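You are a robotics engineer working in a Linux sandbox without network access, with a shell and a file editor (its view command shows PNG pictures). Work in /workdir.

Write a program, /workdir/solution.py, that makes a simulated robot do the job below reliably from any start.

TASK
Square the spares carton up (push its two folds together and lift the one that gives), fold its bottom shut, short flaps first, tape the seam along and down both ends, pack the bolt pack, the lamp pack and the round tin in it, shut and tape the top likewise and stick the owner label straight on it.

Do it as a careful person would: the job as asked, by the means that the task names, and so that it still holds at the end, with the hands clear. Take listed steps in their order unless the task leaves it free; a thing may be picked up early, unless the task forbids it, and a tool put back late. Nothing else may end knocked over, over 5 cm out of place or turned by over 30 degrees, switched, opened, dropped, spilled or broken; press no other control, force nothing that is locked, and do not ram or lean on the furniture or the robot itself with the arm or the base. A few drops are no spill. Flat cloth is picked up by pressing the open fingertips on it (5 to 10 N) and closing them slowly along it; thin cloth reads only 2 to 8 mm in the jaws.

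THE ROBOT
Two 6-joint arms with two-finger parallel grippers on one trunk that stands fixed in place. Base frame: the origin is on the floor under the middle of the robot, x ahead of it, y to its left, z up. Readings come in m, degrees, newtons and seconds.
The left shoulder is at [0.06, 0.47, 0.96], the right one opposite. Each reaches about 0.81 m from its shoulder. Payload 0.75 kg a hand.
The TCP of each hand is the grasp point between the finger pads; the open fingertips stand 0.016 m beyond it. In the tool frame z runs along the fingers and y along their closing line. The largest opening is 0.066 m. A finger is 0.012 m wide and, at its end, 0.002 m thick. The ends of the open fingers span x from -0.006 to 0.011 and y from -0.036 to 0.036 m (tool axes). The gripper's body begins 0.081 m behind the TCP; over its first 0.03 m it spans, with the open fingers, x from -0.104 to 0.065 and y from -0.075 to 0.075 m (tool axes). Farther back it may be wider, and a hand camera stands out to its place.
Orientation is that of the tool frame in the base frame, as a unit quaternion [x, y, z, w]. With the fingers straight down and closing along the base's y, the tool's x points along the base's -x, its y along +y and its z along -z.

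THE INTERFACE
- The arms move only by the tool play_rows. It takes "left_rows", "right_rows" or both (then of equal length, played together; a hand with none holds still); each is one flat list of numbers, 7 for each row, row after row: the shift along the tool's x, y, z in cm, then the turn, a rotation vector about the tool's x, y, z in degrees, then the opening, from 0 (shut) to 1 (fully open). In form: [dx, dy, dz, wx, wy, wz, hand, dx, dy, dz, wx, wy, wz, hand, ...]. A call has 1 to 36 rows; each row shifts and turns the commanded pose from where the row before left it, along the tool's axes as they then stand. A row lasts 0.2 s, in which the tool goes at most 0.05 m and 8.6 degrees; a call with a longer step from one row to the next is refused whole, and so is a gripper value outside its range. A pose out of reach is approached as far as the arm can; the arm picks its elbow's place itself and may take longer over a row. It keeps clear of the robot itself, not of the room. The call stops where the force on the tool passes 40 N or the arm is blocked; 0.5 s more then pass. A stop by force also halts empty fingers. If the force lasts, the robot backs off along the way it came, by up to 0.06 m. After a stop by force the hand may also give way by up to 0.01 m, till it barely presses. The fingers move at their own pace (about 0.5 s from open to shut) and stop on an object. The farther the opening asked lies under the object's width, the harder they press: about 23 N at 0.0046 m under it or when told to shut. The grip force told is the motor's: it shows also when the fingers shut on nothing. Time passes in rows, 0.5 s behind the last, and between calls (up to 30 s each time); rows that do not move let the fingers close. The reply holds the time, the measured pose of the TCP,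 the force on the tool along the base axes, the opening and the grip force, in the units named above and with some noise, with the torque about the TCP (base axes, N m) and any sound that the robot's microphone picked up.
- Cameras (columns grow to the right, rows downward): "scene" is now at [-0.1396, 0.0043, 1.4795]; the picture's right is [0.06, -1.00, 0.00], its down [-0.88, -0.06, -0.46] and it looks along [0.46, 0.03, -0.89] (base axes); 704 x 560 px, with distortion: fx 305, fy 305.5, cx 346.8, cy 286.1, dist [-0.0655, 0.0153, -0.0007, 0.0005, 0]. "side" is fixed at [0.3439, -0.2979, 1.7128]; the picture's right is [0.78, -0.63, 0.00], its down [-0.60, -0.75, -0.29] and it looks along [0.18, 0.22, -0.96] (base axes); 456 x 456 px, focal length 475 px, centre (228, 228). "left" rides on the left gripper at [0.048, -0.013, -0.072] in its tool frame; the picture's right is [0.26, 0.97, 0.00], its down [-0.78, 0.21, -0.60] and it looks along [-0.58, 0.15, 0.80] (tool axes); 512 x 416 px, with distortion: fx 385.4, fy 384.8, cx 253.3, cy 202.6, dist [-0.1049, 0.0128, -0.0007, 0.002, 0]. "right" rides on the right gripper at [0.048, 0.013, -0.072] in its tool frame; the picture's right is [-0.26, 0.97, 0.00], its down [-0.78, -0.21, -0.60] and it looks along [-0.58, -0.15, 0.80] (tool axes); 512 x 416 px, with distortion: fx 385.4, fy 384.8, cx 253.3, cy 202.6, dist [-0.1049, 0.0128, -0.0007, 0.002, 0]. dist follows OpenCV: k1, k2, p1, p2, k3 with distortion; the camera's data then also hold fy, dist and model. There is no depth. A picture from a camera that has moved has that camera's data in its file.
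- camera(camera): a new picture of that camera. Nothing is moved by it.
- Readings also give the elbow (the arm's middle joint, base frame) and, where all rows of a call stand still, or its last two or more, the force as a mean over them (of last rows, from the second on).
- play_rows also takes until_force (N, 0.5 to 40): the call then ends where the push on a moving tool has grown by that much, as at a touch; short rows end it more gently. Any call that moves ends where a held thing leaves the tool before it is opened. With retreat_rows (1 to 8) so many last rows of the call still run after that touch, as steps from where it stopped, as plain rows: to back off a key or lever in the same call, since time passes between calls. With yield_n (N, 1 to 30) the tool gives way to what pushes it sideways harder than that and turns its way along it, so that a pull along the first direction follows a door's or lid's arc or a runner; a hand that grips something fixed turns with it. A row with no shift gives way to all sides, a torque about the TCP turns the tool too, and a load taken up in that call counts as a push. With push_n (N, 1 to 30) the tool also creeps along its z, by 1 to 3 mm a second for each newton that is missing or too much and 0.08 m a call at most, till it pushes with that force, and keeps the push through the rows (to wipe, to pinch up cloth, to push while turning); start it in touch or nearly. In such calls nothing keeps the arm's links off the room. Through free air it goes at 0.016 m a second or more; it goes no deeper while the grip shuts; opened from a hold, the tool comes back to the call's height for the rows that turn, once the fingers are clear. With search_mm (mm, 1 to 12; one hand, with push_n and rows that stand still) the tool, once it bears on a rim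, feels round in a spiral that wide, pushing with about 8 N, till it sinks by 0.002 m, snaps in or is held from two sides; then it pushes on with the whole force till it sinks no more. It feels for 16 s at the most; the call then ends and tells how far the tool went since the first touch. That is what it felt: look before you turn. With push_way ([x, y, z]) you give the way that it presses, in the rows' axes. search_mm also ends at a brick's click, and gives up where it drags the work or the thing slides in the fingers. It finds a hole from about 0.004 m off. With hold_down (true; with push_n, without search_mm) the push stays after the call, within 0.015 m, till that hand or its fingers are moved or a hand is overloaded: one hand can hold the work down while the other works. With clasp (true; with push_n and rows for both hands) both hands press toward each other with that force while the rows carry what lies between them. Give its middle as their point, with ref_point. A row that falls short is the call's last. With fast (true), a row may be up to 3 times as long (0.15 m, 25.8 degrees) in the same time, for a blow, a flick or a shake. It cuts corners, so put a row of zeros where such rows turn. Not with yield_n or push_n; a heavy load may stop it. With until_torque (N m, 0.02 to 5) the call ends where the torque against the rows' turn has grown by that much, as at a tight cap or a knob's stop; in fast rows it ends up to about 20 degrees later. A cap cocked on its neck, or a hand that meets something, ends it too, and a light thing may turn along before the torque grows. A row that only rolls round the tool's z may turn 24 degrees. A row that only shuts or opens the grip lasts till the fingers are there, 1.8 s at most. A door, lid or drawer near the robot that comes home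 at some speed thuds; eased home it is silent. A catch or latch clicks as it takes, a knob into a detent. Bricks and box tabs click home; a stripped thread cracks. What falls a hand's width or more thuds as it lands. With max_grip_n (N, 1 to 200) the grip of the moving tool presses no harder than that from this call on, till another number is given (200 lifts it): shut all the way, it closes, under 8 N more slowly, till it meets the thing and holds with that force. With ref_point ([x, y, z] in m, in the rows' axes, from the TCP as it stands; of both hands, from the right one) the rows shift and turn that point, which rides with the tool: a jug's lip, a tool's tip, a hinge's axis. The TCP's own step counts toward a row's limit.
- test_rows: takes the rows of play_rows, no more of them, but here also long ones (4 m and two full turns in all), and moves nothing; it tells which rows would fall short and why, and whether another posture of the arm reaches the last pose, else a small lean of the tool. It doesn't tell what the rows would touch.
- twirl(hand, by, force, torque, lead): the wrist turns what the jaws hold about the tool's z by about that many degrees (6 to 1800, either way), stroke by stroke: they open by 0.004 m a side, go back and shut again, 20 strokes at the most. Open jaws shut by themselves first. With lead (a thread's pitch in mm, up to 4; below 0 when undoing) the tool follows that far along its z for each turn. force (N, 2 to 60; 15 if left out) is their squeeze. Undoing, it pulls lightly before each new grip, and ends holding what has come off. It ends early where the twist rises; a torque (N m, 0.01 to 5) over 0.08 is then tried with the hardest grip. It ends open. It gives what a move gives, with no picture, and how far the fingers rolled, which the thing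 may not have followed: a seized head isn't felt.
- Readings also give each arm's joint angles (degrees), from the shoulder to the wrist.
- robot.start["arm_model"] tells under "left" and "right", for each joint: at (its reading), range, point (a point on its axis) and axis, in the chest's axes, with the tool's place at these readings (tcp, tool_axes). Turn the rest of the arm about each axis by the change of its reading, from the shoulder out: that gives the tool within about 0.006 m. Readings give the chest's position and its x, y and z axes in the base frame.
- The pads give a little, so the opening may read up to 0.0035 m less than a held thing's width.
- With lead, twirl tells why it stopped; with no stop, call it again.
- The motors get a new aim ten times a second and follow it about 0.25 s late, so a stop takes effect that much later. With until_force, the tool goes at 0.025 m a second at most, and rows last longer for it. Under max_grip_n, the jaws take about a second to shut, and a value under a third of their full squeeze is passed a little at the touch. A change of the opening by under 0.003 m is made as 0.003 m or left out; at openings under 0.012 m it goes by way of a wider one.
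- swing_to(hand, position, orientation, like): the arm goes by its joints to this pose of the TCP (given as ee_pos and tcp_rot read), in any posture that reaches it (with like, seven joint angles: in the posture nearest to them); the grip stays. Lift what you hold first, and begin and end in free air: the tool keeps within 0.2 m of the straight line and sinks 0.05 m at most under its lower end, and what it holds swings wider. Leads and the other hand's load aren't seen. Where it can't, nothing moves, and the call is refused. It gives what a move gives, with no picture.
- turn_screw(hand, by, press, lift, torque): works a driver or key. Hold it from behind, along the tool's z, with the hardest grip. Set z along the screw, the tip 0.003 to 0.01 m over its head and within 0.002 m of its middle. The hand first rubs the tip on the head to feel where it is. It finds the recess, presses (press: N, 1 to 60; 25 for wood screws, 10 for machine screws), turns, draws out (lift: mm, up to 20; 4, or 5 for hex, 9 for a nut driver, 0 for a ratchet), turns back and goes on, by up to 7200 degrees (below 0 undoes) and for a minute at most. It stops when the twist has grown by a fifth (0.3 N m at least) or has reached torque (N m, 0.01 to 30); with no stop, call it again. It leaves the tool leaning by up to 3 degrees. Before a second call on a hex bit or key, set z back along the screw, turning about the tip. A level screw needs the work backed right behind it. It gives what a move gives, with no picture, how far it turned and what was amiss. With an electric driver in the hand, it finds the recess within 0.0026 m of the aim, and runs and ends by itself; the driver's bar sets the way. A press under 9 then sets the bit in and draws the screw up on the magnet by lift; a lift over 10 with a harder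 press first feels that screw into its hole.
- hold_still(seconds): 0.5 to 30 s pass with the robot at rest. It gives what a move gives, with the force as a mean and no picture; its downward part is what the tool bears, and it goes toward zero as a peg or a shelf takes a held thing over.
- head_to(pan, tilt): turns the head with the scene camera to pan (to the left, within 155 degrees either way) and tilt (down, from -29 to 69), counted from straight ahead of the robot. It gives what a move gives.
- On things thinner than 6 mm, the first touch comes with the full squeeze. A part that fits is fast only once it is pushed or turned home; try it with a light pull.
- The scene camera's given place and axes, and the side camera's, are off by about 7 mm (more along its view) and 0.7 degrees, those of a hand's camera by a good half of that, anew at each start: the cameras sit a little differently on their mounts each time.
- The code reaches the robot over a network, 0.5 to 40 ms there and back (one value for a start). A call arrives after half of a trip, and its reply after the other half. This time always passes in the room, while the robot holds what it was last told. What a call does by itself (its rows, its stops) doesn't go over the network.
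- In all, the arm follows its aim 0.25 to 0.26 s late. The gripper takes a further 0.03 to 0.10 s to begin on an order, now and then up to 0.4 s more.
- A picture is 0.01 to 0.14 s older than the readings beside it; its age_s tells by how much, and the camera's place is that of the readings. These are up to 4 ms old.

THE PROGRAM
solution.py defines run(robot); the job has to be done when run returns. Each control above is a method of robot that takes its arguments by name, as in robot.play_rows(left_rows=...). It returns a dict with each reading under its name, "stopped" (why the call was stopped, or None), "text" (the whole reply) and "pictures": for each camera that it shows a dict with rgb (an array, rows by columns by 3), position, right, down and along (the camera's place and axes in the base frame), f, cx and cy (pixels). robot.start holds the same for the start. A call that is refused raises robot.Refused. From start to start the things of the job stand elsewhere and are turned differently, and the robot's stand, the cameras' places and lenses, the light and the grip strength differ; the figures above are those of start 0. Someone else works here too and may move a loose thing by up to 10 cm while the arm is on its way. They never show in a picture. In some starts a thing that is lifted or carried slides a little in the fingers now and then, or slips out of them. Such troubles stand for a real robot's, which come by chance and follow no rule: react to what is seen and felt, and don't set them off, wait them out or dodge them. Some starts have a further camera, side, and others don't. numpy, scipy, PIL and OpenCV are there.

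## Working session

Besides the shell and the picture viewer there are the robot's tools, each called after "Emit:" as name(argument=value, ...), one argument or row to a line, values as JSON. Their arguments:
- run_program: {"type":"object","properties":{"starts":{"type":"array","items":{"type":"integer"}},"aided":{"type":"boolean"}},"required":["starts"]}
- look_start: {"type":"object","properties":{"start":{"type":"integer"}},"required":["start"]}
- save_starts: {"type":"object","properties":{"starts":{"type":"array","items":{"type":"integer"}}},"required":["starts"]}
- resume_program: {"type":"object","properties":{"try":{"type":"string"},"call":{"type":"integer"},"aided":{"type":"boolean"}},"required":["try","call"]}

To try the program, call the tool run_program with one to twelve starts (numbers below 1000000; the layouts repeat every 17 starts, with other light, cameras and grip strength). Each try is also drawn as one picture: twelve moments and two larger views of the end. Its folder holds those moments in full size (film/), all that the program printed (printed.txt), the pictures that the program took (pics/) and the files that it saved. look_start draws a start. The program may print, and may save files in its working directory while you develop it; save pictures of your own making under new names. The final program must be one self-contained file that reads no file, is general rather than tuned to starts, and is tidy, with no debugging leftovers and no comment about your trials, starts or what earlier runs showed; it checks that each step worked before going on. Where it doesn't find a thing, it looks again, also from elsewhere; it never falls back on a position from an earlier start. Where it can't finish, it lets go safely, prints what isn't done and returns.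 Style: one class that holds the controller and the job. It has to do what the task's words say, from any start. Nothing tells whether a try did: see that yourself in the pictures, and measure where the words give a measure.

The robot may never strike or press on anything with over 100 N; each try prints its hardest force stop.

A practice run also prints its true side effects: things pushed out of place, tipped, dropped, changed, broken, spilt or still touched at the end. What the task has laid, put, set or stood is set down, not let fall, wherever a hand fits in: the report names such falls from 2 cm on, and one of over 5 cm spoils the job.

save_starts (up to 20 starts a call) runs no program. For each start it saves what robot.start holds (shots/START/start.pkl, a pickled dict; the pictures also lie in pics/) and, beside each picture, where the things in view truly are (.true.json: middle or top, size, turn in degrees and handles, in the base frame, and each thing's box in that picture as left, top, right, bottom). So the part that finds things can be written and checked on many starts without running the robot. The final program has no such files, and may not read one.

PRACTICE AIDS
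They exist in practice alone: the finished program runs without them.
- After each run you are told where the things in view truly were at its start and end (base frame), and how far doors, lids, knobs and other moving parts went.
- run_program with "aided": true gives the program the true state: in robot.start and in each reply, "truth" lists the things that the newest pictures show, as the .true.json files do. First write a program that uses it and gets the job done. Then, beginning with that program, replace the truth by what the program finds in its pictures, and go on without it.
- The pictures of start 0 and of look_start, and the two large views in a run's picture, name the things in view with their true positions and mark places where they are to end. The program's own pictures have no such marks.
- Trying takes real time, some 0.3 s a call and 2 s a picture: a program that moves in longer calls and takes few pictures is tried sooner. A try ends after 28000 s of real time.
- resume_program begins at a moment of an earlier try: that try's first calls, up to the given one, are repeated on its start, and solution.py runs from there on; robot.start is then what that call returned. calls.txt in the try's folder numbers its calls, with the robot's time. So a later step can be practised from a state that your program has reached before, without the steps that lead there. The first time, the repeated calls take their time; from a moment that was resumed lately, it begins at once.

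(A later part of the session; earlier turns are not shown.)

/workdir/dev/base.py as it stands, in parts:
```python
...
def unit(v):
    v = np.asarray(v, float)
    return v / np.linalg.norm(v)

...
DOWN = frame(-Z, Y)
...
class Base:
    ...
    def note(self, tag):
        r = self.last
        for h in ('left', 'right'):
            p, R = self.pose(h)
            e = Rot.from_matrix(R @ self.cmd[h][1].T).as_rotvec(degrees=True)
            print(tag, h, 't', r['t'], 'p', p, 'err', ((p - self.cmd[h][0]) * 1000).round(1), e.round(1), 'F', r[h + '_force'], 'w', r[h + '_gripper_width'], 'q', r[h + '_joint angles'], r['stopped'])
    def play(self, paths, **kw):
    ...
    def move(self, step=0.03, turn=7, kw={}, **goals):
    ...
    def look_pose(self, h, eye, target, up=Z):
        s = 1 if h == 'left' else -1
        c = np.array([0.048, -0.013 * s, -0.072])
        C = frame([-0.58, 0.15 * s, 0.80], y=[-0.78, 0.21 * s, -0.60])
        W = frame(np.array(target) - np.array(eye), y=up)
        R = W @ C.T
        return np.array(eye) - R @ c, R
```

Emit:
run_program(
  starts=[0],
  aided=true,
)

```text
start 0: the program ran to its end; ended at 29 s after 25 calls; force stops 0; side effects: none; picture: runs/002_start0/film.png
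truly, at the start (base frame, m): spares carton middle [0.477, 0.029, 0.722], turned -89.0 degrees; bolt pack middle [0.457, 0.393, 0.737], turned 155.0 degrees; spares carton inside top [0.432, 0.028, 0.808], turned -89.0 degrees; lamp pack middle [0.377, -0.319, 0.74], turned -97.0 degrees; round tin middle [0.397, 0.298, 0.735], turned -112.0 degrees; owner label middle [0.508, 0.259, 0.795], turned -90.0 degrees; label feeder middle [0.534, 0.259, 0.757], turned -90.0 degrees; spares carton front bottom flap middle [0.383, 0.027, 0.722], turned to 0.0 degrees (shut 90.0, open 0.0); spares carton back bottom flap middle [0.386, -0.143, 0.732], turned to 0.0 degrees (shut 90.0, open 0.0); spares carton left bottom flap middle [0.386, 0.063, 0.729], turned to 0.0 degrees (shut 90.0, open 0.0); spares carton left wall middle [0.476, 0.064, 0.729], turned to 2.0 degrees (shut 90.0, open 0.0); spares carton back wall middle [0.48, -0.141, 0.732], turned to 178.0 degrees (shut 90.0, open 0.0); spares carton left top flap middle [0.566, 0.065, 0.729], turned to 0.0 degrees (shut 90.0, open 0.0); spares carton front top flap middle [0.571, 0.03, 0.722], turned to 0.0 degrees (shut 90.0, open 0.0); spares carton back top flap middle [0.573, -0.14, 0.732], turned to 0.0 degrees (shut 90.0, open 0.0)
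truly, at the end (base frame, m): spares carton middle [0.477, 0.029, 0.722], turned -89.0 degrees; bolt pack middle [0.457, 0.393, 0.737], turned 155.0 degrees; spares carton inside top [0.432, 0.028, 0.808], turned -89.0 degrees; lamp pack middle [0.377, -0.319, 0.74], turned -97.0 degrees; round tin middle [0.397, 0.298, 0.735], turned -112.0 degrees; owner label middle [0.508, 0.259, 0.795], turned -90.0 degrees; label feeder middle [0.534, 0.259, 0.757], turned -90.0 degrees; spares carton left bottom flap middle [0.386, 0.063, 0.729], turned to 0.0 degrees (shut 90.0, open 0.0); spares carton left wall middle [0.476, 0.064, 0.729], turned to 2.0 degrees (shut 90.0, open 0.0)
truly, parts that move: spares carton front bottom flap turns from 90 (shut) to 0 (open) degrees: 0 at the start, 0 to 0 on the way, 0 at the end; spares carton back bottom flap turns from 90 (shut) to 0 (open) degrees: 0 at the start, 0 to 0 on the way, 0 at the end; spares carton left bottom flap turns from 90 (shut) to 0 (open) degrees: 0 at the start, 0 to 0 on the way, 0 at the end; spares carton left wall turns from 90 (shut) to 0 (open) degrees: 2 at the start, 2 to 2 on the way, 2 at the end; spares carton back wall turns from 90 (shut) to 0 (open) degrees: 178 at the start, 178 to 178 on the way, 178 at the end; spares carton left top flap turns from 90 (shut) to 0 (open) degrees: 0 at the start, 0 to 0 on the way, 0 at the end; spares carton front top flap turns from 90 (shut) to 0 (open) degrees: 0 at the start, 0 to 0 on the way, 0 at the end; spares carton back top flap turns from 90 (shut) to 0 (open) degrees: 0 at the start, 0 to 0 on the way, 0 at the end
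.8] None
c right t 15.9 p [ 0.5486 -0.2416  0.9202] err [-129.6 -161.   -20.6] [ 0.   7.1 -5.9] F [9.3, 6.3, -0.5] w 0.0659 q [29.8, 27.9, 0.0, 79.9, -15.6, 55.7, 27.6] None
c left t 17.3 p [0.351  0.3474 1.0479] err [ 1.  -2.6 -2.1] [-0.2  0.1  0.1] F [3.4, -2.5, 0.8] w 0.0659 q [22.7, -8.1, 0.0, 101.5, 0.2, 86.7, 22.8] None
c right t 17.3 p [ 0.5306 -0.2338  0.8236] err [-141.  -153.2   -6.1] [ 0.7  5.9 -5.5] F [-1.5, 0.9, 2.9] w 0.0659 q [29.7, 36.2, 0.0, 83.7, -10.8, 48.8, 26.7] None
c left t 19.2 p [0.3509 0.3475 1.0479] err [ 0.9 -2.5 -2.1] [-0.2  0.1  0.1] F [2.7, -2.4, -0.1] w 0.0659 q [22.7, -8.1, 0.0, 101.5, 0.2, 86.7, 22.7] None
c right t 19.2 p [ 0.5488 -0.0608  0.8351] err [-122.8 -160.2    5.4] [ 1.2  5.4 -5.4] F [-6.9, -6.3, 6.2] w 0.0659 q [43.2, 69.2, 0.0, 17.4, -10.7, 83.1, 34.3] None
c left t 26.5 p [0.43   0.2359 0.8266] err [0.5 5.5 0.2] [ 0.3 -0.   0. ] F [-4.1, 4.5, 2.0] w 0.0659 q [42.8, 24.0, 0.0, 108.6, -35.9, 42.9, 76.9] None
c right t 26.5 p [ 0.2001 -0.5294  1.0192] err [-149.9 -129.4   19.2] [ 1.6  6.3 -5.5] F [-0.1, 2.0, -2.5] w 0.0659 q [-22.2, -35.2, 0.0, 129.4, -0.6, 92.4, -16.8] None
[{'name': 'spares carton', 'centre': [0.477, 0.029, 0.722], 'size': [0.24, 0.101, 0.004], 'yaw': -89.0, 'tilt': 0, 'foot_top_z': [0.72, 0.723]}, {'name': 'bolt pack', 'centre': [0.457, 0.393, 0.737], 'size': [0.085, 0.05, 0.035], 'yaw': 155.0, 'tilt': 0, 'foot_top_z': [0.72, 0.755]}, {'name': 'spares carton inside', 'top': [0.432, 0.028, 0.808], 'size': [0.228, 0.158], 'yaw': -89.0}, {'name': 'lamp pack', 'centre': [0.377, -0.319, 0.74], 'size': [0.1, 0.046, 0.04], 'yaw': -97.0, 'tilt': 0, 'foot_top_z': [0.72, 0.76]}, {'name': 'round tin', 'centre': [0.397, 0.298, 0.735], 'size': [0.055, 0.055, 0.031], 'yaw': -112.0, 'tilt': 0, 'foot_top_z': [0.72, 0.751]},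 {'name': 'owner label', 'centre': [0.508, 0.259, 0.795], 'size': [0.076, 0.114, 0.0], 'yaw': -90.0, 'tilt': 0, 'foot_top_z': [0.794, 0.796]}, {'name': 'label feeder', 'centre': [0.534, 0.259, 0.757], 'size': [0.12, 0.118, 0.075], 'yaw': -90.0, 'tilt': 0, 'foot_top_z': [0.72, 0.795]}, {'name': 'spares carton left bottom flap', 'centre': [0.386, 0.063, 0.729], 'handles': [[0.352, 0.035, 0.73]], 'moves': 'turns', 'axis': [0.02, -1.0, 0.03], 'pivot': [0.43, 0.063, 0.729], 'now': 0.0, 'shut_open': [90.0, 0.0]}, {'name': 'spares carton left wall', 'centre': [0.476, 0.064, 0.729], 'moves': 'turns', 'axis': [-1.0, -0.02, 0.0], 'pivot': [0.478, -0.021, 0.73], 'now': 2.0, 'shut_open': [90.0, 0.0]}]
```

```bash
cd /workdir; ls runs runs/002_start0 runs/002_start0/*/; cut -c1-260 runs/002_start0/printed.txt | head -100; cut -c1-200 runs/002_start0/calls.txt
```

```text
runs:
002_start0

runs/002_start0:
calls.txt
film
film.png
pics
printed.txt
solution.py

runs/002_start0/film/:
00_0s.png
01_5s.png
02_5s.png
03_7s.png
04_7s.png
05_13s.png
06_13s.png
07_19s.png
08_19s.png
09_27s.png
10_27s.png
11_29s.png

runs/002_start0/pics/:
000_left.json
000_left.png
000_right.json
000_right.png
000_scene.json
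000_scene.png
000_side.json
000_side.png
007_scene.json
007_scene.png
008_right.json
008_right.png
010_right.json
010_right.png
012_right.json
012_right.png
015_right.json
015_right.png
017_right.json
017_right.png
019_right.json
019_right.png
021_right.json
021_right.png
024_right.json
024_right.png
028_left.json
028_left.png
/workdir/runs/002_start0 ['.link', 'solution.py', 'printed.txt', 'pics']
['stopped', 'text', 't', 'left_ee_pos', 'left_tcp_rot', 'left_force', 'left_moment', 'left_gripper_width', 'left_grasp_force', 'left_joint angles', 'left_elbow', 'right_ee_pos', 'right_tcp_rot', 'right_force', 'right_moment', 'right_gripper_width', 'right_gras
start left t 0.0 p [0.394  0.3001 0.977 ] err [0. 0. 0.] [0. 0. 0.] F [-0.2, -0.2, -1.0] w 0.0659 q [26.9, 5.6, 0.0, 99.1, 0.1, 76.5, 26.7] None
start right t 0.0 p [ 0.2843 -0.0427  1.0125] err [0. 0. 0.] [0. 0. 0.] F [-0.7, -0.1, 0.3] w 0.0659 q [62.3, 26.6, 0.0, 61.5, 0.1, 93.3, 61.9] None
a left t 3.2 p [0.3521 0.3465 1.0483] err [ 2.1 -3.5 -1.7] [-0.2  0.   0.1] F [4.8, -3.7, 2.1] w 0.0659 q [22.8, -8.0, 0.0, 101.3, 0.2, 86.7, 22.8] None
a right t 3.2 p [ 0.3494 -0.3987  0.9968] err [-0.6  1.3 -3.2] [ 1.   0.5 -0.3] F [6.2, 2.2, 1.9] w 0.0659 q [13.2, -9.9, 0.0, 113.3, 1.1, 76.9, 13.1] None
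1.7297215461730957 t: 3.2
left_ee_pos: [0.3521, 0.3465, 1.0483]
left_tcp_rot: [-0.001, 1.0, -0.002, 0.0]
left_force: [4.8, -3.7, 2.1]
left_moment: [0.01, -0.1, 0.1]
left_gripper_width: 0.0659
left_grasp_force: 0.0
left_joint angles: [22.8, -8.0, 0.0, 101.3, 0.2, 86.7, 22.8]
left_elbow: [0.0761, 0.463, 1.265]
right_ee_pos: [0.3494, -0.3987, 0.9968]
right_tcp_rot: [0.003, 1.0, 0.009, -0.004]
right_force: [6.2, 2.2, 1.9]
right_moment: [-0.07, 0.06, -0.07]
right_gripper_width: 0.0659
right_grasp_force: 0.0
right_joint angles: [13.2, -9.9, 0.0, 113.3, 1.1, 76.9, 13.1]
right_elbow: [0.067, -0.4681, 1.266]
left joints allow a turn about the tool's z of: [190.0, -150.0]
right joints allow a turn about the tool's z of: [160.0, -180.0]
chest position: [0.0, -0.0002, 0.96]
chest axes: [[1.0, 0.0, 0.0], [0.0, 1.0, 0.0], [0.0, 0.0, 1.0]]
head pan, tilt: [3.7, 62.5] ['stopped', 'text', 't', 'left_ee_pos', 'left_tcp_rot', 'left_force', 'left_moment', 'left_gripper_width', 'left_grasp_force', 'left_joint angles', 'left_elbow', 'right_ee_pos', 'right_tcp_rot', 'right_force', 'right_moment', 'right
zero left t 3.9 p [0.352  0.3465 1.0483] err [ 2.  -3.5 -1.7] [-0.2  0.   0.1] F [5.5, -3.4, 1.9] w 0.0659 q [22.8, -8.0, 0.0, 101.3, 0.2, 86.7, 22.8] None
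zero right t 3.9 p [ 0.3492 -0.3985  0.9968] err [-0.8  1.5 -3.2] [ 1.   0.5 -0.2] F [5.6, 1.9, 0.6] w 0.0659 q [13.2, -10.0, 0.0, 113.3, 1.1, 76.9, 13.1] None
zero left t 4.6 p [0.352  0.3466 1.0483] err [ 2.  -3.4 -1.7] [-0.2  0.1  0.1] F [5.9, -3.5, 1.7] w 0.0659 q [22.8, -8.0, 0.0, 101.3, 0.2, 86.7, 22.8] None
zero right t 4.6 p [ 0.3491 -0.3986  0.9968] err [-0.9  1.4 -3.2] [ 1.   0.5 -0.2] F [6.5, 1.8, 1.8] w 0.0659 q [13.1, -10.0, 0.0, 113.3, 1.1, 76.9, 13.1] None
zero left t 5.4 p [0.3519 0.3467 1.0483] err [ 1.9 -3.3 -1.7] [-0.2  0.1  0.1] F [5.1, -2.3, 1.2] w 0.0659 q [22.8, -8.0, 0.0, 101.3, 0.2, 86.7, 22.8] None
zero right t 5.4 p [ 0.3491 -0.3986  0.9967] err [-0.9  1.4 -3.3] [ 1.   0.5 -0.2] F [6.4, 2.7, 1.5] w 0.0659 q [13.1, -10.0, 0.0, 113.3, 1.1, 76.9, 13.0] None
t: 6.5
left_ee_pos: [0.3518, 0.3467, 1.0482]
left_tcp_rot: [-0.001, 1.0, -0.002, -0.001]
left_force: [4.3, -2.8, 1.8]
left_moment: [0.02, -0.07, 0.1]
left_gripper_width: 0.0659
left_grasp_force: 0.1
left_joint angles: [22.8, -8.0, 0.0, 101.4, 0.2, 86.7, 22.8]
left_elbow: [0.0761, 0.463, 1.265]
right_ee_pos: [0.349, -0.3986, 0.9967]
right_tcp_rot: [0.002, 1.0, 0.009, -0.004]
right_force: [4.7, 2.0, 1.8]
right_moment: [-0.03, 0.06, -0.07]
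right_gripper_width: 0.0659
right_grasp_force: 0.1
right_joint angles: [13.1, -10.0, 0.0, 113.4, 1.1, 76.9, 13.0]
right_elbow: [0.0661, -0.4692, 1.2659]
chest position: [0.0, -0.0002, 0.96]
chest axes: [[1.0, 0.0, 0.0], [0.0, 1.0, 0.0], [0.0, 0.0, 1.0]]
head pan, tilt: [0.0, 50.1] []
0.6468472480773926 taken ['stopped', 'text', 'taken', 'truth', 'pictures']
b left t 8.5 p [0.3516 0.3469 1.0482] err [ 1.6 -3.1 -1.8] [-0.2  0.1  0.1] F [5.5, -3.2, 1.4] w 0.0659 q [22.8, -8.0, 0.0, 101.4, 0.2, 86.7, 22.8] None
b right t 8.5 p [ 0.4944 -0.4161  0.8682] err [-5.6  3.9 -1.8] [ 1.1  0.6 -0.1] F [-7.4, -1.0, 0.1] w 0.0659 q [6.5, 23.8, 0.0, 94.6, 1.4, 62.2, 6.0] None
b left t 10.1 p [0.3513 0.347  1.0479] err [ 1.3 -3.  -2.1] [-0.2  0.1  0.1] F [4.0, -3.2, 0.1] w 0.0659 q [22.7, -8.0, 0.0, 101.4, 0.2, 86.7, 22.8] None
b right t 10.1 p [ 0.6098 -0.4277  0.83  ] err [-69.5  12.9  15.3] [ 0.1 -7.5 -5.8] F [-11.5, -0.5, 0.1] w 0.0659 q [3.5, 68.2, 0.0, 20.4, 2.5, 105.7, -5.2] None
c left t 13.3 p [0.3511 0.3472 1.0479] err [ 1.1 -2.8 -2.1] [-0.2  0.1  0.1] F [3.2, -2.0, 1.0] w 0.0659 q [22.7, -8.1, 0.0, 101.5, 0.2, 86.7, 22.8] None
c right t 13.3 p [ 0.564  -0.0821  0.9319] err [-31.5 -81.5 -23.9] [-0.2  3.1 -5.1] F [-3.7, -4.0, 0.2] w 0.0659 q [42.7, 62.3, 0.0, 14.1, -16.5, 89.0, 31.1] None
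c left t 14.0 p [0.3511 0.3472 1.0479] err [ 1.1 -2.8 -2.1] [-0.2  0.1  0.1] F [3.2, -1.7, 1.5] w 0.0659 q [22.7, -8.1, 0.0, 101.5, 0.2, 86.7, 22.8] None
c right t 14.0 p [ 0.565  -0.0811  0.9321] err [-113.2 -160.5   -8.7] [ 0.2  6.4 -5.1] F [0.1, -0.9, 2.7] w 0.0659 q [42.7, 63.1, 0.0, 12.7, -16.5, 89.3, 31.0] None
c left t 15.9 p [0.351  0.3473 1.0479] err [ 1.  -2.7 -2.1] [-0.2  0.1  0.1] F [3.2, -2.2, 1.3] w 0.0659 q [22.7, -8.1, 0.0, 101.5, 0.2, 86.7, 22.8] None
c right t 15.9 p [ 0.5486 -0.2416  0.9202] err [-129.6 -161.   -20.6] [ 0.   7.1 -5.9] F [9.3, 6.3, -0.5] w 0.0659 q [29.8, 27.9, 0.0, 79.9, -15.6, 55.7, 27.6] None
c left t 17.3 p [0.351  0.3474 1.0479] err [ 1.  -2.6 -2.1] [-0.2  0.1  0.1] F [3.4, -2.5, 0.8] w 0.0659 q [22.7, -8.1, 0.0, 101.5, 0.2, 86.7, 22.8] None
c right t 17.3 p [ 0.5306 -0.2338  0.8236] err [-141.  -153.2   -6.1] [ 0.7  5.9 -5.5] F [-1.5, 0.9, 2.9] w 0.0659 q [29.7, 36.2, 0.0, 83.7, -10.8, 48.8, 26.7] None
c left t 19.2 p [0.3509 0.3475 1.0479] err [ 0.9 -2.5 -2.1] [-0.2  0.1  0.1] F [2.7, -2.4, -0.1] w 0.0659 q [22.7, -8.1, 0.0, 101.5, 0.2, 86.7, 22.7] None
c right t 19.2 p [ 0.5488 -0.0608  0.8351] err [-122.8 -160.2    5.4] [ 1.2  5.4 -5.4] F [-6.9, -6.3, 6.2] w 0.0659 q [43.2, 69.2, 0.0, 17.4, -10.7, 83.1, 34.3] None
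c left t 26.5 p [0.43   0.2359 0.8266] err [0.5 5.5 0.2] [ 0.3 -0.   0. ] F [-4.1, 4.5, 2.0] w 0.0659 q [42.8, 24.0, 0.0, 108.6, -35.9, 42.9, 76.9] None
c right t 26.5 p [ 0.2001 -0.5294  1.0192] err [-149.9 -129.4   19.2] [ 1.6  6.3 -5.5] F [-0.1, 2.0, -2.5] w 0.0659 q [-22.2, -35.2, 0.0, 129.4, -0.6, 92.4, -16.8] None
[{'name': 'spares carton', 'centre': [0.477, 0.029, 0.722], 'size': [0.24, 0.101, 0.004], 'yaw': -89.0, 'tilt': 0, 'foot_top_z': [0.72, 0.723]}, {'name': 'bolt pack', 'centre': [0.457, 0.393, 0.737], 'size': [0.085, 0.05, 0.035], 'yaw': 155.0, 'tilt': 0, 'foot
1 3.2 s play_rows
2 3.9 s play_rows
3 4.6 s play_rows
4 5.4 s play_rows
5 6.5 s head_to
6 6.5 s camera
7 6.6 s camera
8 8.5 s play_rows
9 8.5 s camera
10 10.1 s play_rows
11 10.1 s camera
12 13.3 s play_rows
13 13.3 s camera
14 14.0 s play_rows
15 14.1 s camera
16 15.9 s play_rows
17 15.9 s camera
18 17.3 s play_rows
19 17.3 s camera
20 19.2 s play_rows
21 19.2 s camera
22 24.0 s play_rows
23 26.5 s play_rows
24 26.6 s camera
25 28.9 s play_rows
```

View /workdir/runs/002_start0/film.png

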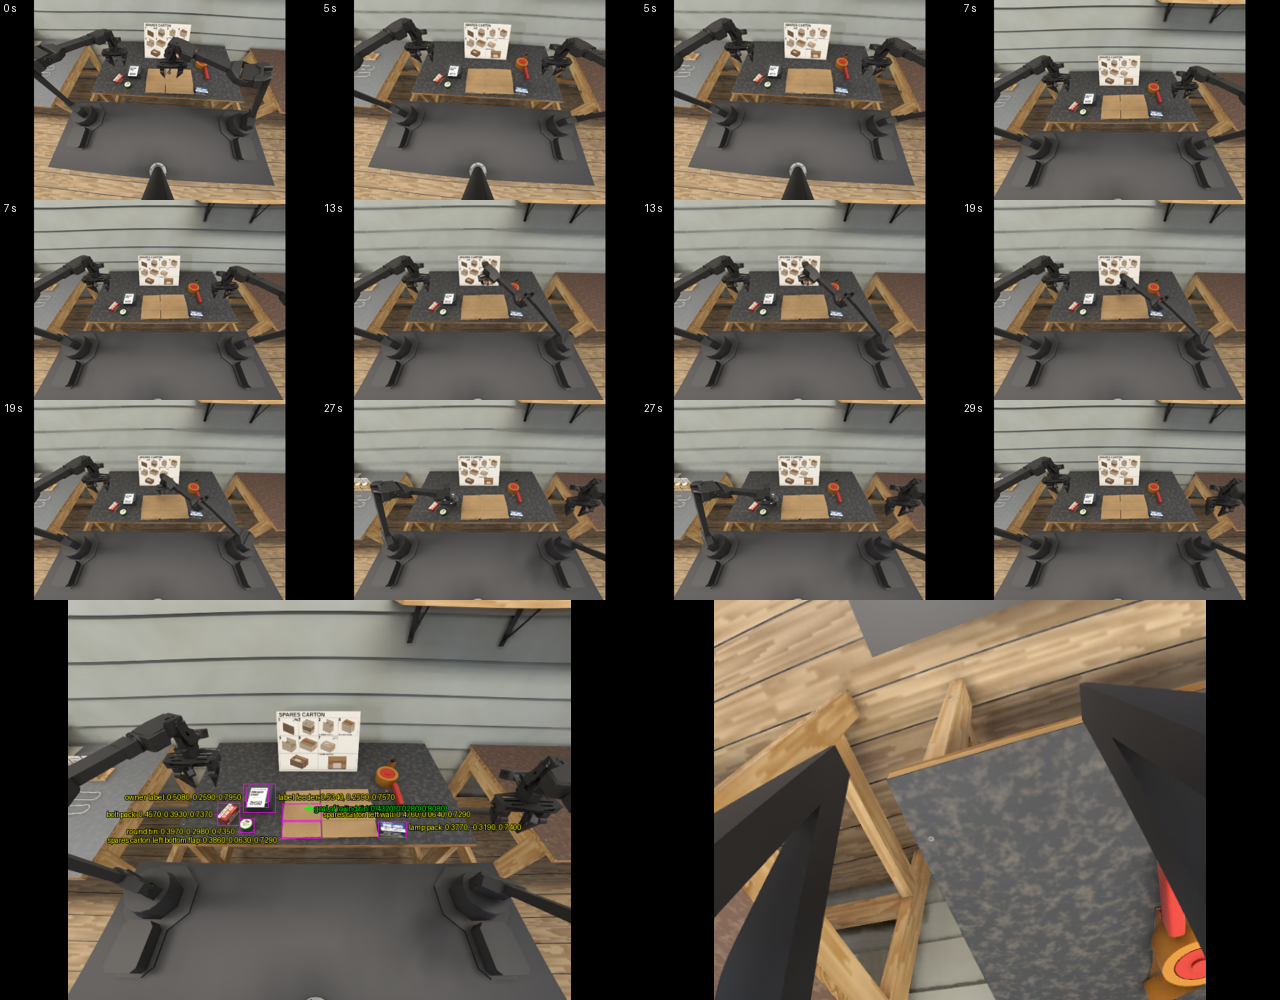

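```bash
cd /workdir; cat > dev/m.py <<'E'
import sys,cv2,numpy as np,os
# usage: m.py out cols scale files...
out,cols,sc=sys.argv[1],int(sys.argv[2]),float(sys.argv[3])
ims=[]
for f in sys.argv[4:]:
    crop=None
    if ':' in f: f,c=f.split(':'); crop=list(map(int,c.split(',')))
    a=cv2.imread(f)
    if crop: a=a[crop[1]:crop[3],crop[0]:crop[2]]
    a=cv2.resize(a,None,fx=sc,fy=sc,interpolation=cv2.INTER_CUBIC if sc>1 else cv2.INTER_AREA)
    cv2.putText(a,os.path.basename(f)[:-4],(3,14),0,0.5,(0,255,255),1)
    ims.append(a)
H=max(i.shape[0] for i in ims);W=max(i.shape[1] for i in ims)
rows=(len(ims)+cols-1)//cols
c=np.zeros((rows*H,cols*W,3),np.uint8)
for k,a in enumerate(ims): c[k//cols*H:k//cols*H+a.shape[0],k%cols*W:k%cols*W+a.shape[1]]=a
cv2.imwrite(out,c)
E
python3 - <<'E'
import cv2,numpy as np
a=[cv2.resize(cv2.imread(f'/workdir/runs/002_start0/pics/{n}.png')[::-1,::-1],None,fx=1.6,fy=1.6,interpolation=cv2.INTER_CUBIC) for n in ['015_right','024_right','012_right','028_left']]
cv2.imwrite('/workdir/v/a.png',np.vstack([np.hstack(a[:2]),np.hstack(a[2:])]))
E
```

```text
(no output)
```

View /workdir/v/a.png

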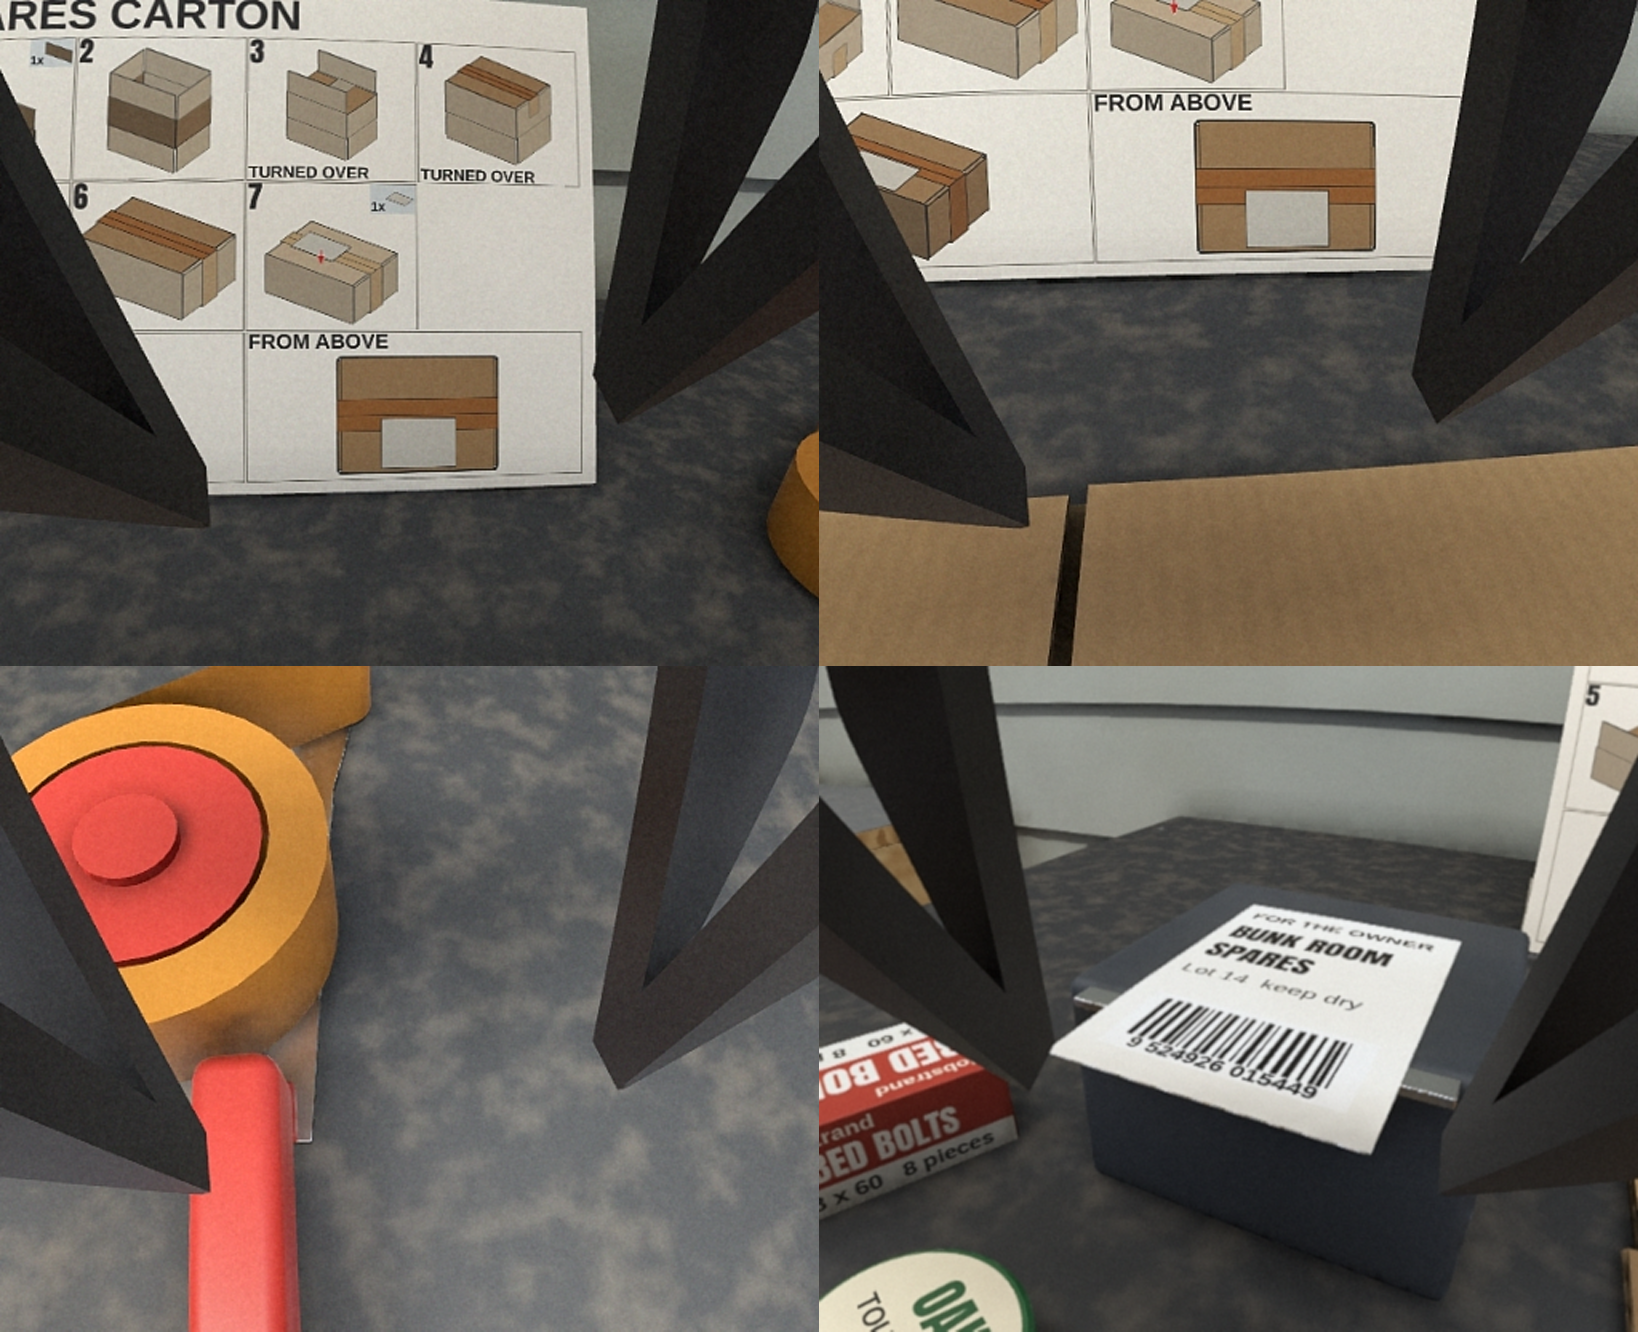

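```bash
cd /workdir
cat > dev/kin.py <<'E'
SIDE = {'left': -1.0, 'right': 1.0}
SHOULDER = {'left': np.array([0.06, 0.47, 0.96]), 'right': np.array([0.06, -0.47, 0.96])}
UPPER, FORE, HAND, CRANK = 0.3058, 0.3, 0.1997, 11.23
LIMITS = np.array([[-175, 175], [-104, 70], [14, 178], [-175, 175], [-105, 126], [-175, 175]], float)

def rz(deg):
    c, s = np.cos(np.radians(deg)), np.sin(np.radians(deg))
    return np.array([[c, -s, 0], [s, c, 0], [0, 0, 1.0]])

def ry(deg):
    c, s = np.cos(np.radians(deg)), np.sin(np.radians(deg))
    return np.array([[c, 0, s], [0, 1.0, 0], [-s, 0, c]])

def rx(deg):
    c, s = np.cos(np.radians(deg)), np.sin(np.radians(deg))
    return np.array([[1.0, 0, 0], [0, c, -s], [0, s, c]])

def chain(h, q):
    s = SIDE[h]
    R1 = rz(s * q[0])
    elbow = SHOULDER[h] + UPPER * (R1 @ ry(q[1] + CRANK))[:, 2]
    R3 = R1 @ ry(q[1] + q[2])
    wrist = elbow + FORE * R3[:, 2]
    R5 = R3 @ rz(s * q[3]) @ ry(q[4])
    R = R5 @ rz(s * q[5])
    points = np.array([SHOULDER[h], SHOULDER[h], elbow, wrist, wrist, wrist])
    axes = np.array([s * Z, R1[:, 1], R1[:, 1], s * R3[:, 2], R5[:, 1], s * R[:, 2]])
    return wrist + HAND * R[:, 2], R, points, axes

def fk(h, q):
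    return chain(h, q)[:2]

def jacobian(h, q):
    p, R, points, axes = chain(h, q)
    return np.vstack([np.cross(axes, p - points).T, axes.T])

def ik(h, p, R, bend=1):
    s = SIDE[h]
    w = np.asarray(p) - HAND * R[:, 2] - SHOULDER[h]
    r, d = np.hypot(w[0], w[1]), np.linalg.norm(w)
    c = (d * d - UPPER ** 2 - FORE ** 2) / (2 * UPPER * FORE)
    if abs(c) > 1:
        return None
    e = np.arccos(c)
    lean = np.arctan2(r, w[2]) - np.arctan2(FORE * np.sin(e), UPPER + FORE * np.cos(e))
    q1, q2, q3 = np.degrees(np.arctan2(w[1], w[0])), np.degrees(lean) - CRANK, np.degrees(e) + CRANK
    M = (rz(q1) @ ry(q2 + q3)).T @ R
    q5 = bend * np.degrees(np.arccos(np.clip(M[2, 2], -1, 1)))
    q4 = np.degrees(np.arctan2(bend * M[1, 2], bend * M[0, 2]))
    q6 = np.degrees(np.arctan2(bend * M[2, 1], -bend * M[2, 0]))
    return np.array([s * q1, q2, q3, s * q4, q5, s * q6])

def margin(q):
    return -99.0 if q is None else float(min((q - LIMITS[:, 0]).min(), (LIMITS[:, 1] - q).min()))
E
cat > dev/e2.py <<'E'
def joints(b, h):
    return np.delete(np.array(b.last[h + '_joint angles']), 2)

def run(robot):
    b = Base(robot)
    print(robot.test_rows(left_rows=[0, 0, 1, 0, 0, 0, 1])['text'])
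    print(robot.test_rows(left_rows=[-50, 0, 1, 0, 0, 0, 1])['text'])
    b.move(left=([0.30, 0.50, 1.05], DOWN), right=([0.30, -0.50, 1.05], DOWN))
    b.last = robot.head_to(pan=0, tilt=55)
    data = []
    r = robot.camera(camera='scene')
    data.append(dict(cam='scene', pic=r['pictures']['scene'], truth=r['truth'], last=b.last))
    rng = np.random.default_rng(1)
    for k in range(30):
        paths = {}
        for h in ('left', 'right'):
            s = -SIDE[h]
            q0 = ik(h, *b.cmd[h])
            while True:
                tgt = np.array([rng.uniform(0.40, 0.58), s * rng.uniform(0.0, 0.40), 0.72])
                eye = np.array([rng.uniform(0.25, 0.58), s * rng.uniform(0.12, 0.5), rng.uniform(0.95, 1.12)])
                if unit(tgt - eye)[2] > -0.7: continue
                a = rng.uniform(-np.pi, np.pi)
                p, R = b.look_pose(h, eye, tgt, [np.cos(a), np.sin(a), 0.0])
                q = ik(h, p, R)
                if margin(q) < 12 or q[4] < 20 or abs(q[3]) > 100 or abs(q - q0).max() > 110: continue
                n = int(abs(q - q0).sum() / 6) + 2
                path = [fk(h, q0 + (q - q0) * i / n) + (1.0,) for i in range(1, n + 1)]
                if min(w[0][2] for w in path) < 0.87 or min(s * w[0][1] for w in path) < 0.10 or max(w[0][0] for w in path) > 0.58 or min(w[0][0] for w in path) < 0.24: continue
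                paths[h] = path
                break
        b.play(paths)
        for h in ('left', 'right'):
            r = robot.camera(camera=h)
            data.append(dict(cam=h, pic=r['pictures'][h], truth=r['truth'], last=b.last, cmd=b.cmd[h]))
    for d in data: d['pic']['rgb'] = None
    pickle.dump(data, open('data.pkl', 'wb'))
    b.note('end')
E
cat dev/base.py dev/kin.py dev/e2.py > solution.py
```

```text
(no output)
```

Emit:
run_program(
  starts=[0,1,6],
  aided=true,
)

```text
start 0: the program ran to its end; ended at 282 s after 116 calls; force stops 0; side effects: none; picture: runs/003_start0/film.png
truly, at the start (base frame, m): spares carton middle [0.477, 0.029, 0.722], turned -89.0 degrees; bolt pack middle [0.457, 0.393, 0.737], turned 155.0 degrees; spares carton inside top [0.432, 0.028, 0.808], turned -89.0 degrees; lamp pack middle [0.377, -0.319, 0.74], turned -97.0 degrees; round tin middle [0.397, 0.298, 0.735], turned -112.0 degrees; owner label middle [0.508, 0.259, 0.795], turned -90.0 degrees; label feeder middle [0.534, 0.259, 0.757], turned -90.0 degrees; spares carton front bottom flap middle [0.383, 0.027, 0.722], turned to 0.0 degrees (shut 90.0, open 0.0); spares carton back bottom flap middle [0.386, -0.143, 0.732], turned to 0.0 degrees (shut 90.0, open 0.0); spares carton left bottom flap middle [0.386, 0.063, 0.729], turned to 0.0 degrees (shut 90.0, open 0.0); spares carton left wall middle [0.476, 0.064, 0.729], turned to 2.0 degrees (shut 90.0, open 0.0); spares carton back wall middle [0.48, -0.141, 0.732], turned to 178.0 degrees (shut 90.0, open 0.0); spares carton left top flap middle [0.566, 0.065, 0.729], turned to 0.0 degrees (shut 90.0, open 0.0); spares carton front top flap middle [0.571, 0.03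, 0.722], turned to 0.0 degrees (shut 90.0, open 0.0); spares carton back top flap middle [0.573, -0.14, 0.732], turned to 0.0 degrees (shut 90.0, open 0.0)
truly, at the end (base frame, m): spares carton middle [0.477, 0.029, 0.722], turned -89.0 degrees; bolt pack middle [0.457, 0.393, 0.737], turned 155.0 degrees; spares carton inside top [0.432, 0.028, 0.808], turned -89.0 degrees; lamp pack middle [0.377, -0.319, 0.74], turned -97.0 degrees; round tin middle [0.397, 0.298, 0.735], turned -112.0 degrees; owner label middle [0.508, 0.259, 0.795], turned -90.0 degrees; label feeder middle [0.534, 0.259, 0.757], turned -90.0 degrees; spares carton left bottom flap middle [0.386, 0.063, 0.729], turned to 0.0 degrees (shut 90.0, open 0.0); spares carton left wall middle [0.476, 0.064, 0.729], turned to 2.0 degrees (shut 90.0, open 0.0); spares carton front bottom flap middle [0.383, 0.027, 0.722], turned to 0.0 degrees (shut 90.0, open 0.0); spares carton left top flap middle [0.566, 0.065, 0.729], turned to 0.0 degrees (shut 90.0, open 0.0); spares carton right wall middle [0.48, -0.176, 0.725], turned to 2.0 degrees (shut 90.0, open 0.0); spares carton right bottom flap middle [0.39, -0.178, 0.725], turned to -0.0 degrees (shut 90.0, open 0.0); red tape gun middle [0.653, -0.369, 0.749], turned 1.0 degrees; spares carton back wall middle [0.48, -0.141, 0.732], turned to 178.0 degrees (shut 90.0, open 0.0); spares carton back bottom flap middle [0.386, -0.143, 0.732], turned to 0.0 degrees (shut 90.0, open 0.0)
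truly, parts that move: spares carton front bottom flap turns from 90 (shut) to 0 (open) degrees: 0 at the start, 0 to 0 on the way, 0 at the end; spares carton back bottom flap turns from 90 (shut) to 0 (open) degrees: 0 at the start, 0 to 0 on the way, 0 at the end; spares carton left bottom flap turns from 90 (shut) to 0 (open) degrees: 0 at the start, 0 to 0 on the way, 0 at the end; spares carton left wall turns from 90 (shut) to 0 (open) degrees: 2 at the start, 2 to 2 on the way, 2 at the end; spares carton back wall turns from 90 (shut) to 0 (open) degrees: 178 at the start, 178 to 178 on the way, 178 at the end; spares carton left top flap turns from 90 (shut) to 0 (open) degrees: 0 at the start, 0 to 0 on the way, 0 at the end; spares carton front top flap turns from 90 (shut) to 0 (open) degrees: 0 at the start, 0 to 0 on the way, 0 at the end; spares carton back top flap turns from 90 (shut) to 0 (open) degrees: 0 at the start, 0 to 0 on the way, 0 at the end
every row is in reach
left hand would fall short: row 1 (row 1: the arm is stretched; short by 0.295 m and 0.0 degrees; no clear posture reaches the last pose from here)
end left t 282.4 p [0.425  0.232  1.0025] err [0.9 1.6 3.9] [-0.2 -0.5  0.3] F [1.4, -0.5, 2.0] w 0.0659 q [47.9, 0.8, 0.0, 111.0, -46.5, 50.4, -97.7] None
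end right t 282.4 p [ 0.4536 -0.3533  1.0249] err [-3.4 -0.4 -7.7] [ 0.   1.1 -0.4] F [0.2, 1.0, -2.6] w 0.0659 q [36.5, 3.5, 0.0, 104.0, -47.7, 71.5, -102.8] None

start 1: the program ran to its end; ended at 282 s after 116 calls; force stops 0; side effects: none; picture: runs/003_start1/film.png
truly, at the start (base frame, m): spares carton middle [0.445, 0.05, 0.722], turned -90.0 degrees; bolt pack middle [0.424, 0.384, 0.737], turned -80.0 degrees; spares carton inside top [0.4, 0.05, 0.808], turned -90.0 degrees; lamp pack middle [0.333, -0.32, 0.74], turned -93.0 degrees; round tin middle [0.318, 0.305, 0.735], turned -167.0 degrees; owner label middle [0.485, 0.265, 0.795], turned -90.0 degrees; spares carton back bottom flap middle [0.351, -0.12, 0.732], turned to 0.0 degrees (shut 90.0, open 0.0); label feeder middle [0.511, 0.265, 0.757], turned -90.0 degrees; spares carton left bottom flap middle [0.355, 0.085, 0.729], turned to 0.0 degrees (shut 90.0, open 0.0); spares carton left wall middle [0.445, 0.085, 0.729], turned to 2.0 degrees (shut 90.0, open 0.0); spares carton front bottom flap middle [0.351, 0.05, 0.722], turned to 0.0 degrees (shut 90.0, open 0.0); spares carton back wall middle [0.445, -0.12, 0.732], turned to 178.0 degrees (shut 90.0, open 0.0); spares carton left top flap middle [0.535, 0.085, 0.729], turned to 0.0 degrees (shut 90.0, open 0.0); spares carton front top flap middle [0.539, 0.05, 0.722], turned to 0.0 degrees (shut 90.0, open 0.0); spares carton back top flap middle [0.539, -0.12, 0.732], turned to 0.0 degrees (shut 90.0, open 0.0)
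truly, at the end (base frame, m): spares carton middle [0.445, 0.05, 0.722], turned -90.0 degrees; bolt pack middle [0.424, 0.384, 0.737], turned -80.0 degrees; spares carton inside top [0.4, 0.05, 0.808], turned -90.0 degrees; lamp pack middle [0.333, -0.32, 0.74], turned -93.0 degrees; round tin middle [0.318, 0.305, 0.735], turned -167.0 degrees; owner label middle [0.485, 0.265, 0.795], turned -90.0 degrees; label feeder middle [0.511, 0.265, 0.757], turned -90.0 degrees; red tape gun middle [0.519, -0.371, 0.749], turned 10.0 degrees; spares carton left wall middle [0.445, 0.085, 0.729], turned to 2.0 degrees (shut 90.0, open 0.0); spares carton left bottom flap middle [0.355, 0.085, 0.729], turned to 0.0 degrees (shut 90.0, open 0.0); spares carton left top flap middle [0.535, 0.085, 0.729], turned to 0.0 degrees (shut 90.0, open 0.0); spares carton front bottom flap middle [0.351, 0.05, 0.722], turned to 0.0 degrees (shut 90.0, open 0.0); spares carton front top flap middle [0.539, 0.05, 0.722], turned to 0.0 degrees (shut 90.0, open 0.0); spares carton right wall middle [0.445, -0.155, 0.725], turned to 2.0 degrees (shut 90.0, open 0.0); spares carton right bottom flap middle [0.355, -0.155, 0.725], turned to -0.0 degrees (shut 90.0, open 0.0); spares carton back wall middle [0.445, -0.12, 0.732], turned to 178.0 degrees (shut 90.0, open 0.0)
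truly, parts that move: spares carton back bottom flap turns from 90 (shut) to 0 (open) degrees: 0 at the start, 0 to 0 on the way, 0 at the end; spares carton left bottom flap turns from 90 (shut) to 0 (open) degrees: 0 at the start, 0 to 0 on the way, 0 at the end; spares carton left wall turns from 90 (shut) to 0 (open) degrees: 2 at the start, 2 to 2 on the way, 2 at the end; spares carton front bottom flap turns from 90 (shut) to 0 (open) degrees: 0 at the start, 0 to 0 on the way, 0 at the end; spares carton back wall turns from 90 (shut) to 0 (open) degrees: 178 at the start, 178 to 178 on the way, 178 at the end; spares carton left top flap turns from 90 (shut) to 0 (open) degrees: 0 at the start, 0 to 0 on the way, 0 at the end; spares carton front top flap turns from 90 (shut) to 0 (open) degrees: 0 at the start, 0 to 0 on the way, 0 at the end; spares carton back top flap turns from 90 (shut) to 0 (open) degrees: 0 at the start, 0 to 0 on the way, 0 at the end
every row is in reach
left hand would fall short: row 1 (row 1: the arm is stretched; short by 0.307 m and 0.0 degrees; no clear posture reaches the last pose from here)
end left t 282.4 p [0.4252 0.2315 1.0021] err [1.1 1.1 3.5] [-0.6 -0.5  0.6] F [-0.2, -0.4, 2.0] w 0.0659 q [47.9, 0.9, 0.0, 110.8, -46.2, 50.5, -97.6] None
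end right t 282.4 p [ 0.4539 -0.3544  1.024 ] err [-3.1 -1.5 -8.6] [ 0.1  1.  -0.3] F [-0.6, 0.3, -4.5] w 0.0659 q [36.3, 3.3, 0.0, 104.4, -47.8, 71.0, -102.7] None

start 6: the program ran to its end; ended at 283 s after 116 calls; force stops 0; side effects: none; picture: runs/003_start6/film.png
truly, at the start (base frame, m): bolt pack middle [0.365, 0.253, 0.737], turned 127.0 degrees; spares carton inside top [0.33, 0.042, 0.808], turned -81.0 degrees; lamp pack middle [0.275, -0.311, 0.74], turned -100.0 degrees; round tin middle [0.381, 0.454, 0.735], turned 113.0 degrees; owner label middle [0.472, 0.293, 0.795], turned -91.0 degrees; spares carton back bottom flap middle [0.307, -0.133, 0.732], turned to 0.0 degrees (shut 90.0, open 0.0); spares carton back wall middle [0.4, -0.119, 0.732], turned to 178.0 degrees (shut 90.0, open 0.0); spares carton front bottom flap middle [0.281, 0.035, 0.722], turned to 0.0 degrees (shut 90.0, open 0.0); spares carton back top flap middle [0.492, -0.104, 0.732], turned to 0.0 degrees (shut 90.0, open 0.0); spares carton left bottom flap middle [0.28, 0.07, 0.729], turned to 0.0 degrees (shut 90.0, open 0.0); spares carton left wall middle [0.369, 0.084, 0.729], turned to 2.0 degrees (shut 90.0, open 0.0); spares carton front top flap middle [0.467, 0.063, 0.722], turned to 0.0 degrees (shut 90.0, open 0.0); spares carton left top flap middle [0.457, 0.098, 0.729], turned to 0.0 degrees (shut 90.0, open 0.0); label feeder middle [0.498, 0.293, 0.757], turned -91.0 degrees; leaflet middle [0.715, 0.005, 0.853], turned -84.0 degrees; red tape gun middle [0.488, -0.413, 0.749], turned 3.0 degrees
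truly, at the end (base frame, m): spares carton middle [0.374, 0.049, 0.722], turned -81.0 degrees; bolt pack middle [0.365, 0.253, 0.737], turned 127.0 degrees; spares carton inside top [0.33, 0.042, 0.808], turned -81.0 degrees; lamp pack middle [0.275, -0.311, 0.74], turned -100.0 degrees; round tin middle [0.381, 0.454, 0.735], turned 113.0 degrees; owner label middle [0.472, 0.293, 0.795], turned -91.0 degrees; label feeder middle [0.498, 0.293, 0.757], turned -91.0 degrees; red tape gun middle [0.488, -0.413, 0.749], turned 3.0 degrees; spares carton left top flap middle [0.457, 0.098, 0.729], turned to 0.0 degrees (shut 90.0, open 0.0); spares carton left wall middle [0.369, 0.084, 0.729], turned to 2.0 degrees (shut 90.0, open 0.0); spares carton front top flap middle [0.467, 0.063, 0.722], turned to 0.0 degrees (shut 90.0, open 0.0); spares carton left bottom flap middle [0.28, 0.07, 0.729], turned to 0.0 degrees (shut 90.0, open 0.0); spares carton right wall middle [0.405, -0.154, 0.725], turned to 2.0 degrees (shut 90.0, open 0.0); spares carton front bottom flap middle [0.281, 0.035, 0.722], turned to 0.0 degrees (shut 90.0, open 0.0); spares carton right bottom flap middle [0.316, -0.167, 0.725], turned to -0.0 degrees (shut 90.0, open 0.0); spares carton back wall middle [0.4, -0.119, 0.732], turned to 178.0 degrees (shut 90.0, open 0.0)
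truly, parts that move: spares carton back bottom flap turns from 90 (shut) to 0 (open) degrees: 0 at the start, 0 to 0 on the way, 0 at the end; spares carton back wall turns from 90 (shut) to 0 (open) degrees: 178 at the start, 178 to 178 on the way, 178 at the end; spares carton front bottom flap turns from 90 (shut) to 0 (open) degrees: 0 at the start, 0 to 0 on the way, 0 at the end; spares carton back top flap turns from 90 (shut) to 0 (open) degrees: 0 at the start, 0 to 0 on the way, 0 at the end; spares carton left bottom flap turns from 90 (shut) to 0 (open) degrees: 0 at the start, 0 to 0 on the way, 0 at the end; spares carton left wall turns from 90 (shut) to 0 (open) degrees: 2 at the start, 2 to 2 on the way, 2 at the end; spares carton front top flap turns from 90 (shut) to 0 (open) degrees: 0 at the start, 0 to 0 on the way, 0 at the end; spares carton left top flap turns from 90 (shut) to 0 (open) degrees: 0 at the start, 0 to 0 on the way, 0 at the end
every row is in reach
left hand would fall short: row 1 (row 1: the arm is stretched; short by 0.338 m and 0.0 degrees; no clear posture reaches the last pose from here)
end left t 282.8 p [0.4264 0.2325 1.0003] err [2.3 2.1 1.7] [ 0.2 -0.6  0.3] F [-0.7, 0.7, 0.9] w 0.0661 q [47.9, 1.2, 0.0, 111.0, -46.9, 50.4, -97.6] None
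end right t 282.8 p [ 0.4536 -0.3542  1.0248] err [-3.4 -1.3 -7.8] [ 0.   0.7 -0.3] F [0.3, 0.6, -3.5] w 0.0661 q [36.4, 3.2, 0.0, 104.4, -47.9, 71.1, -102.5] None
```

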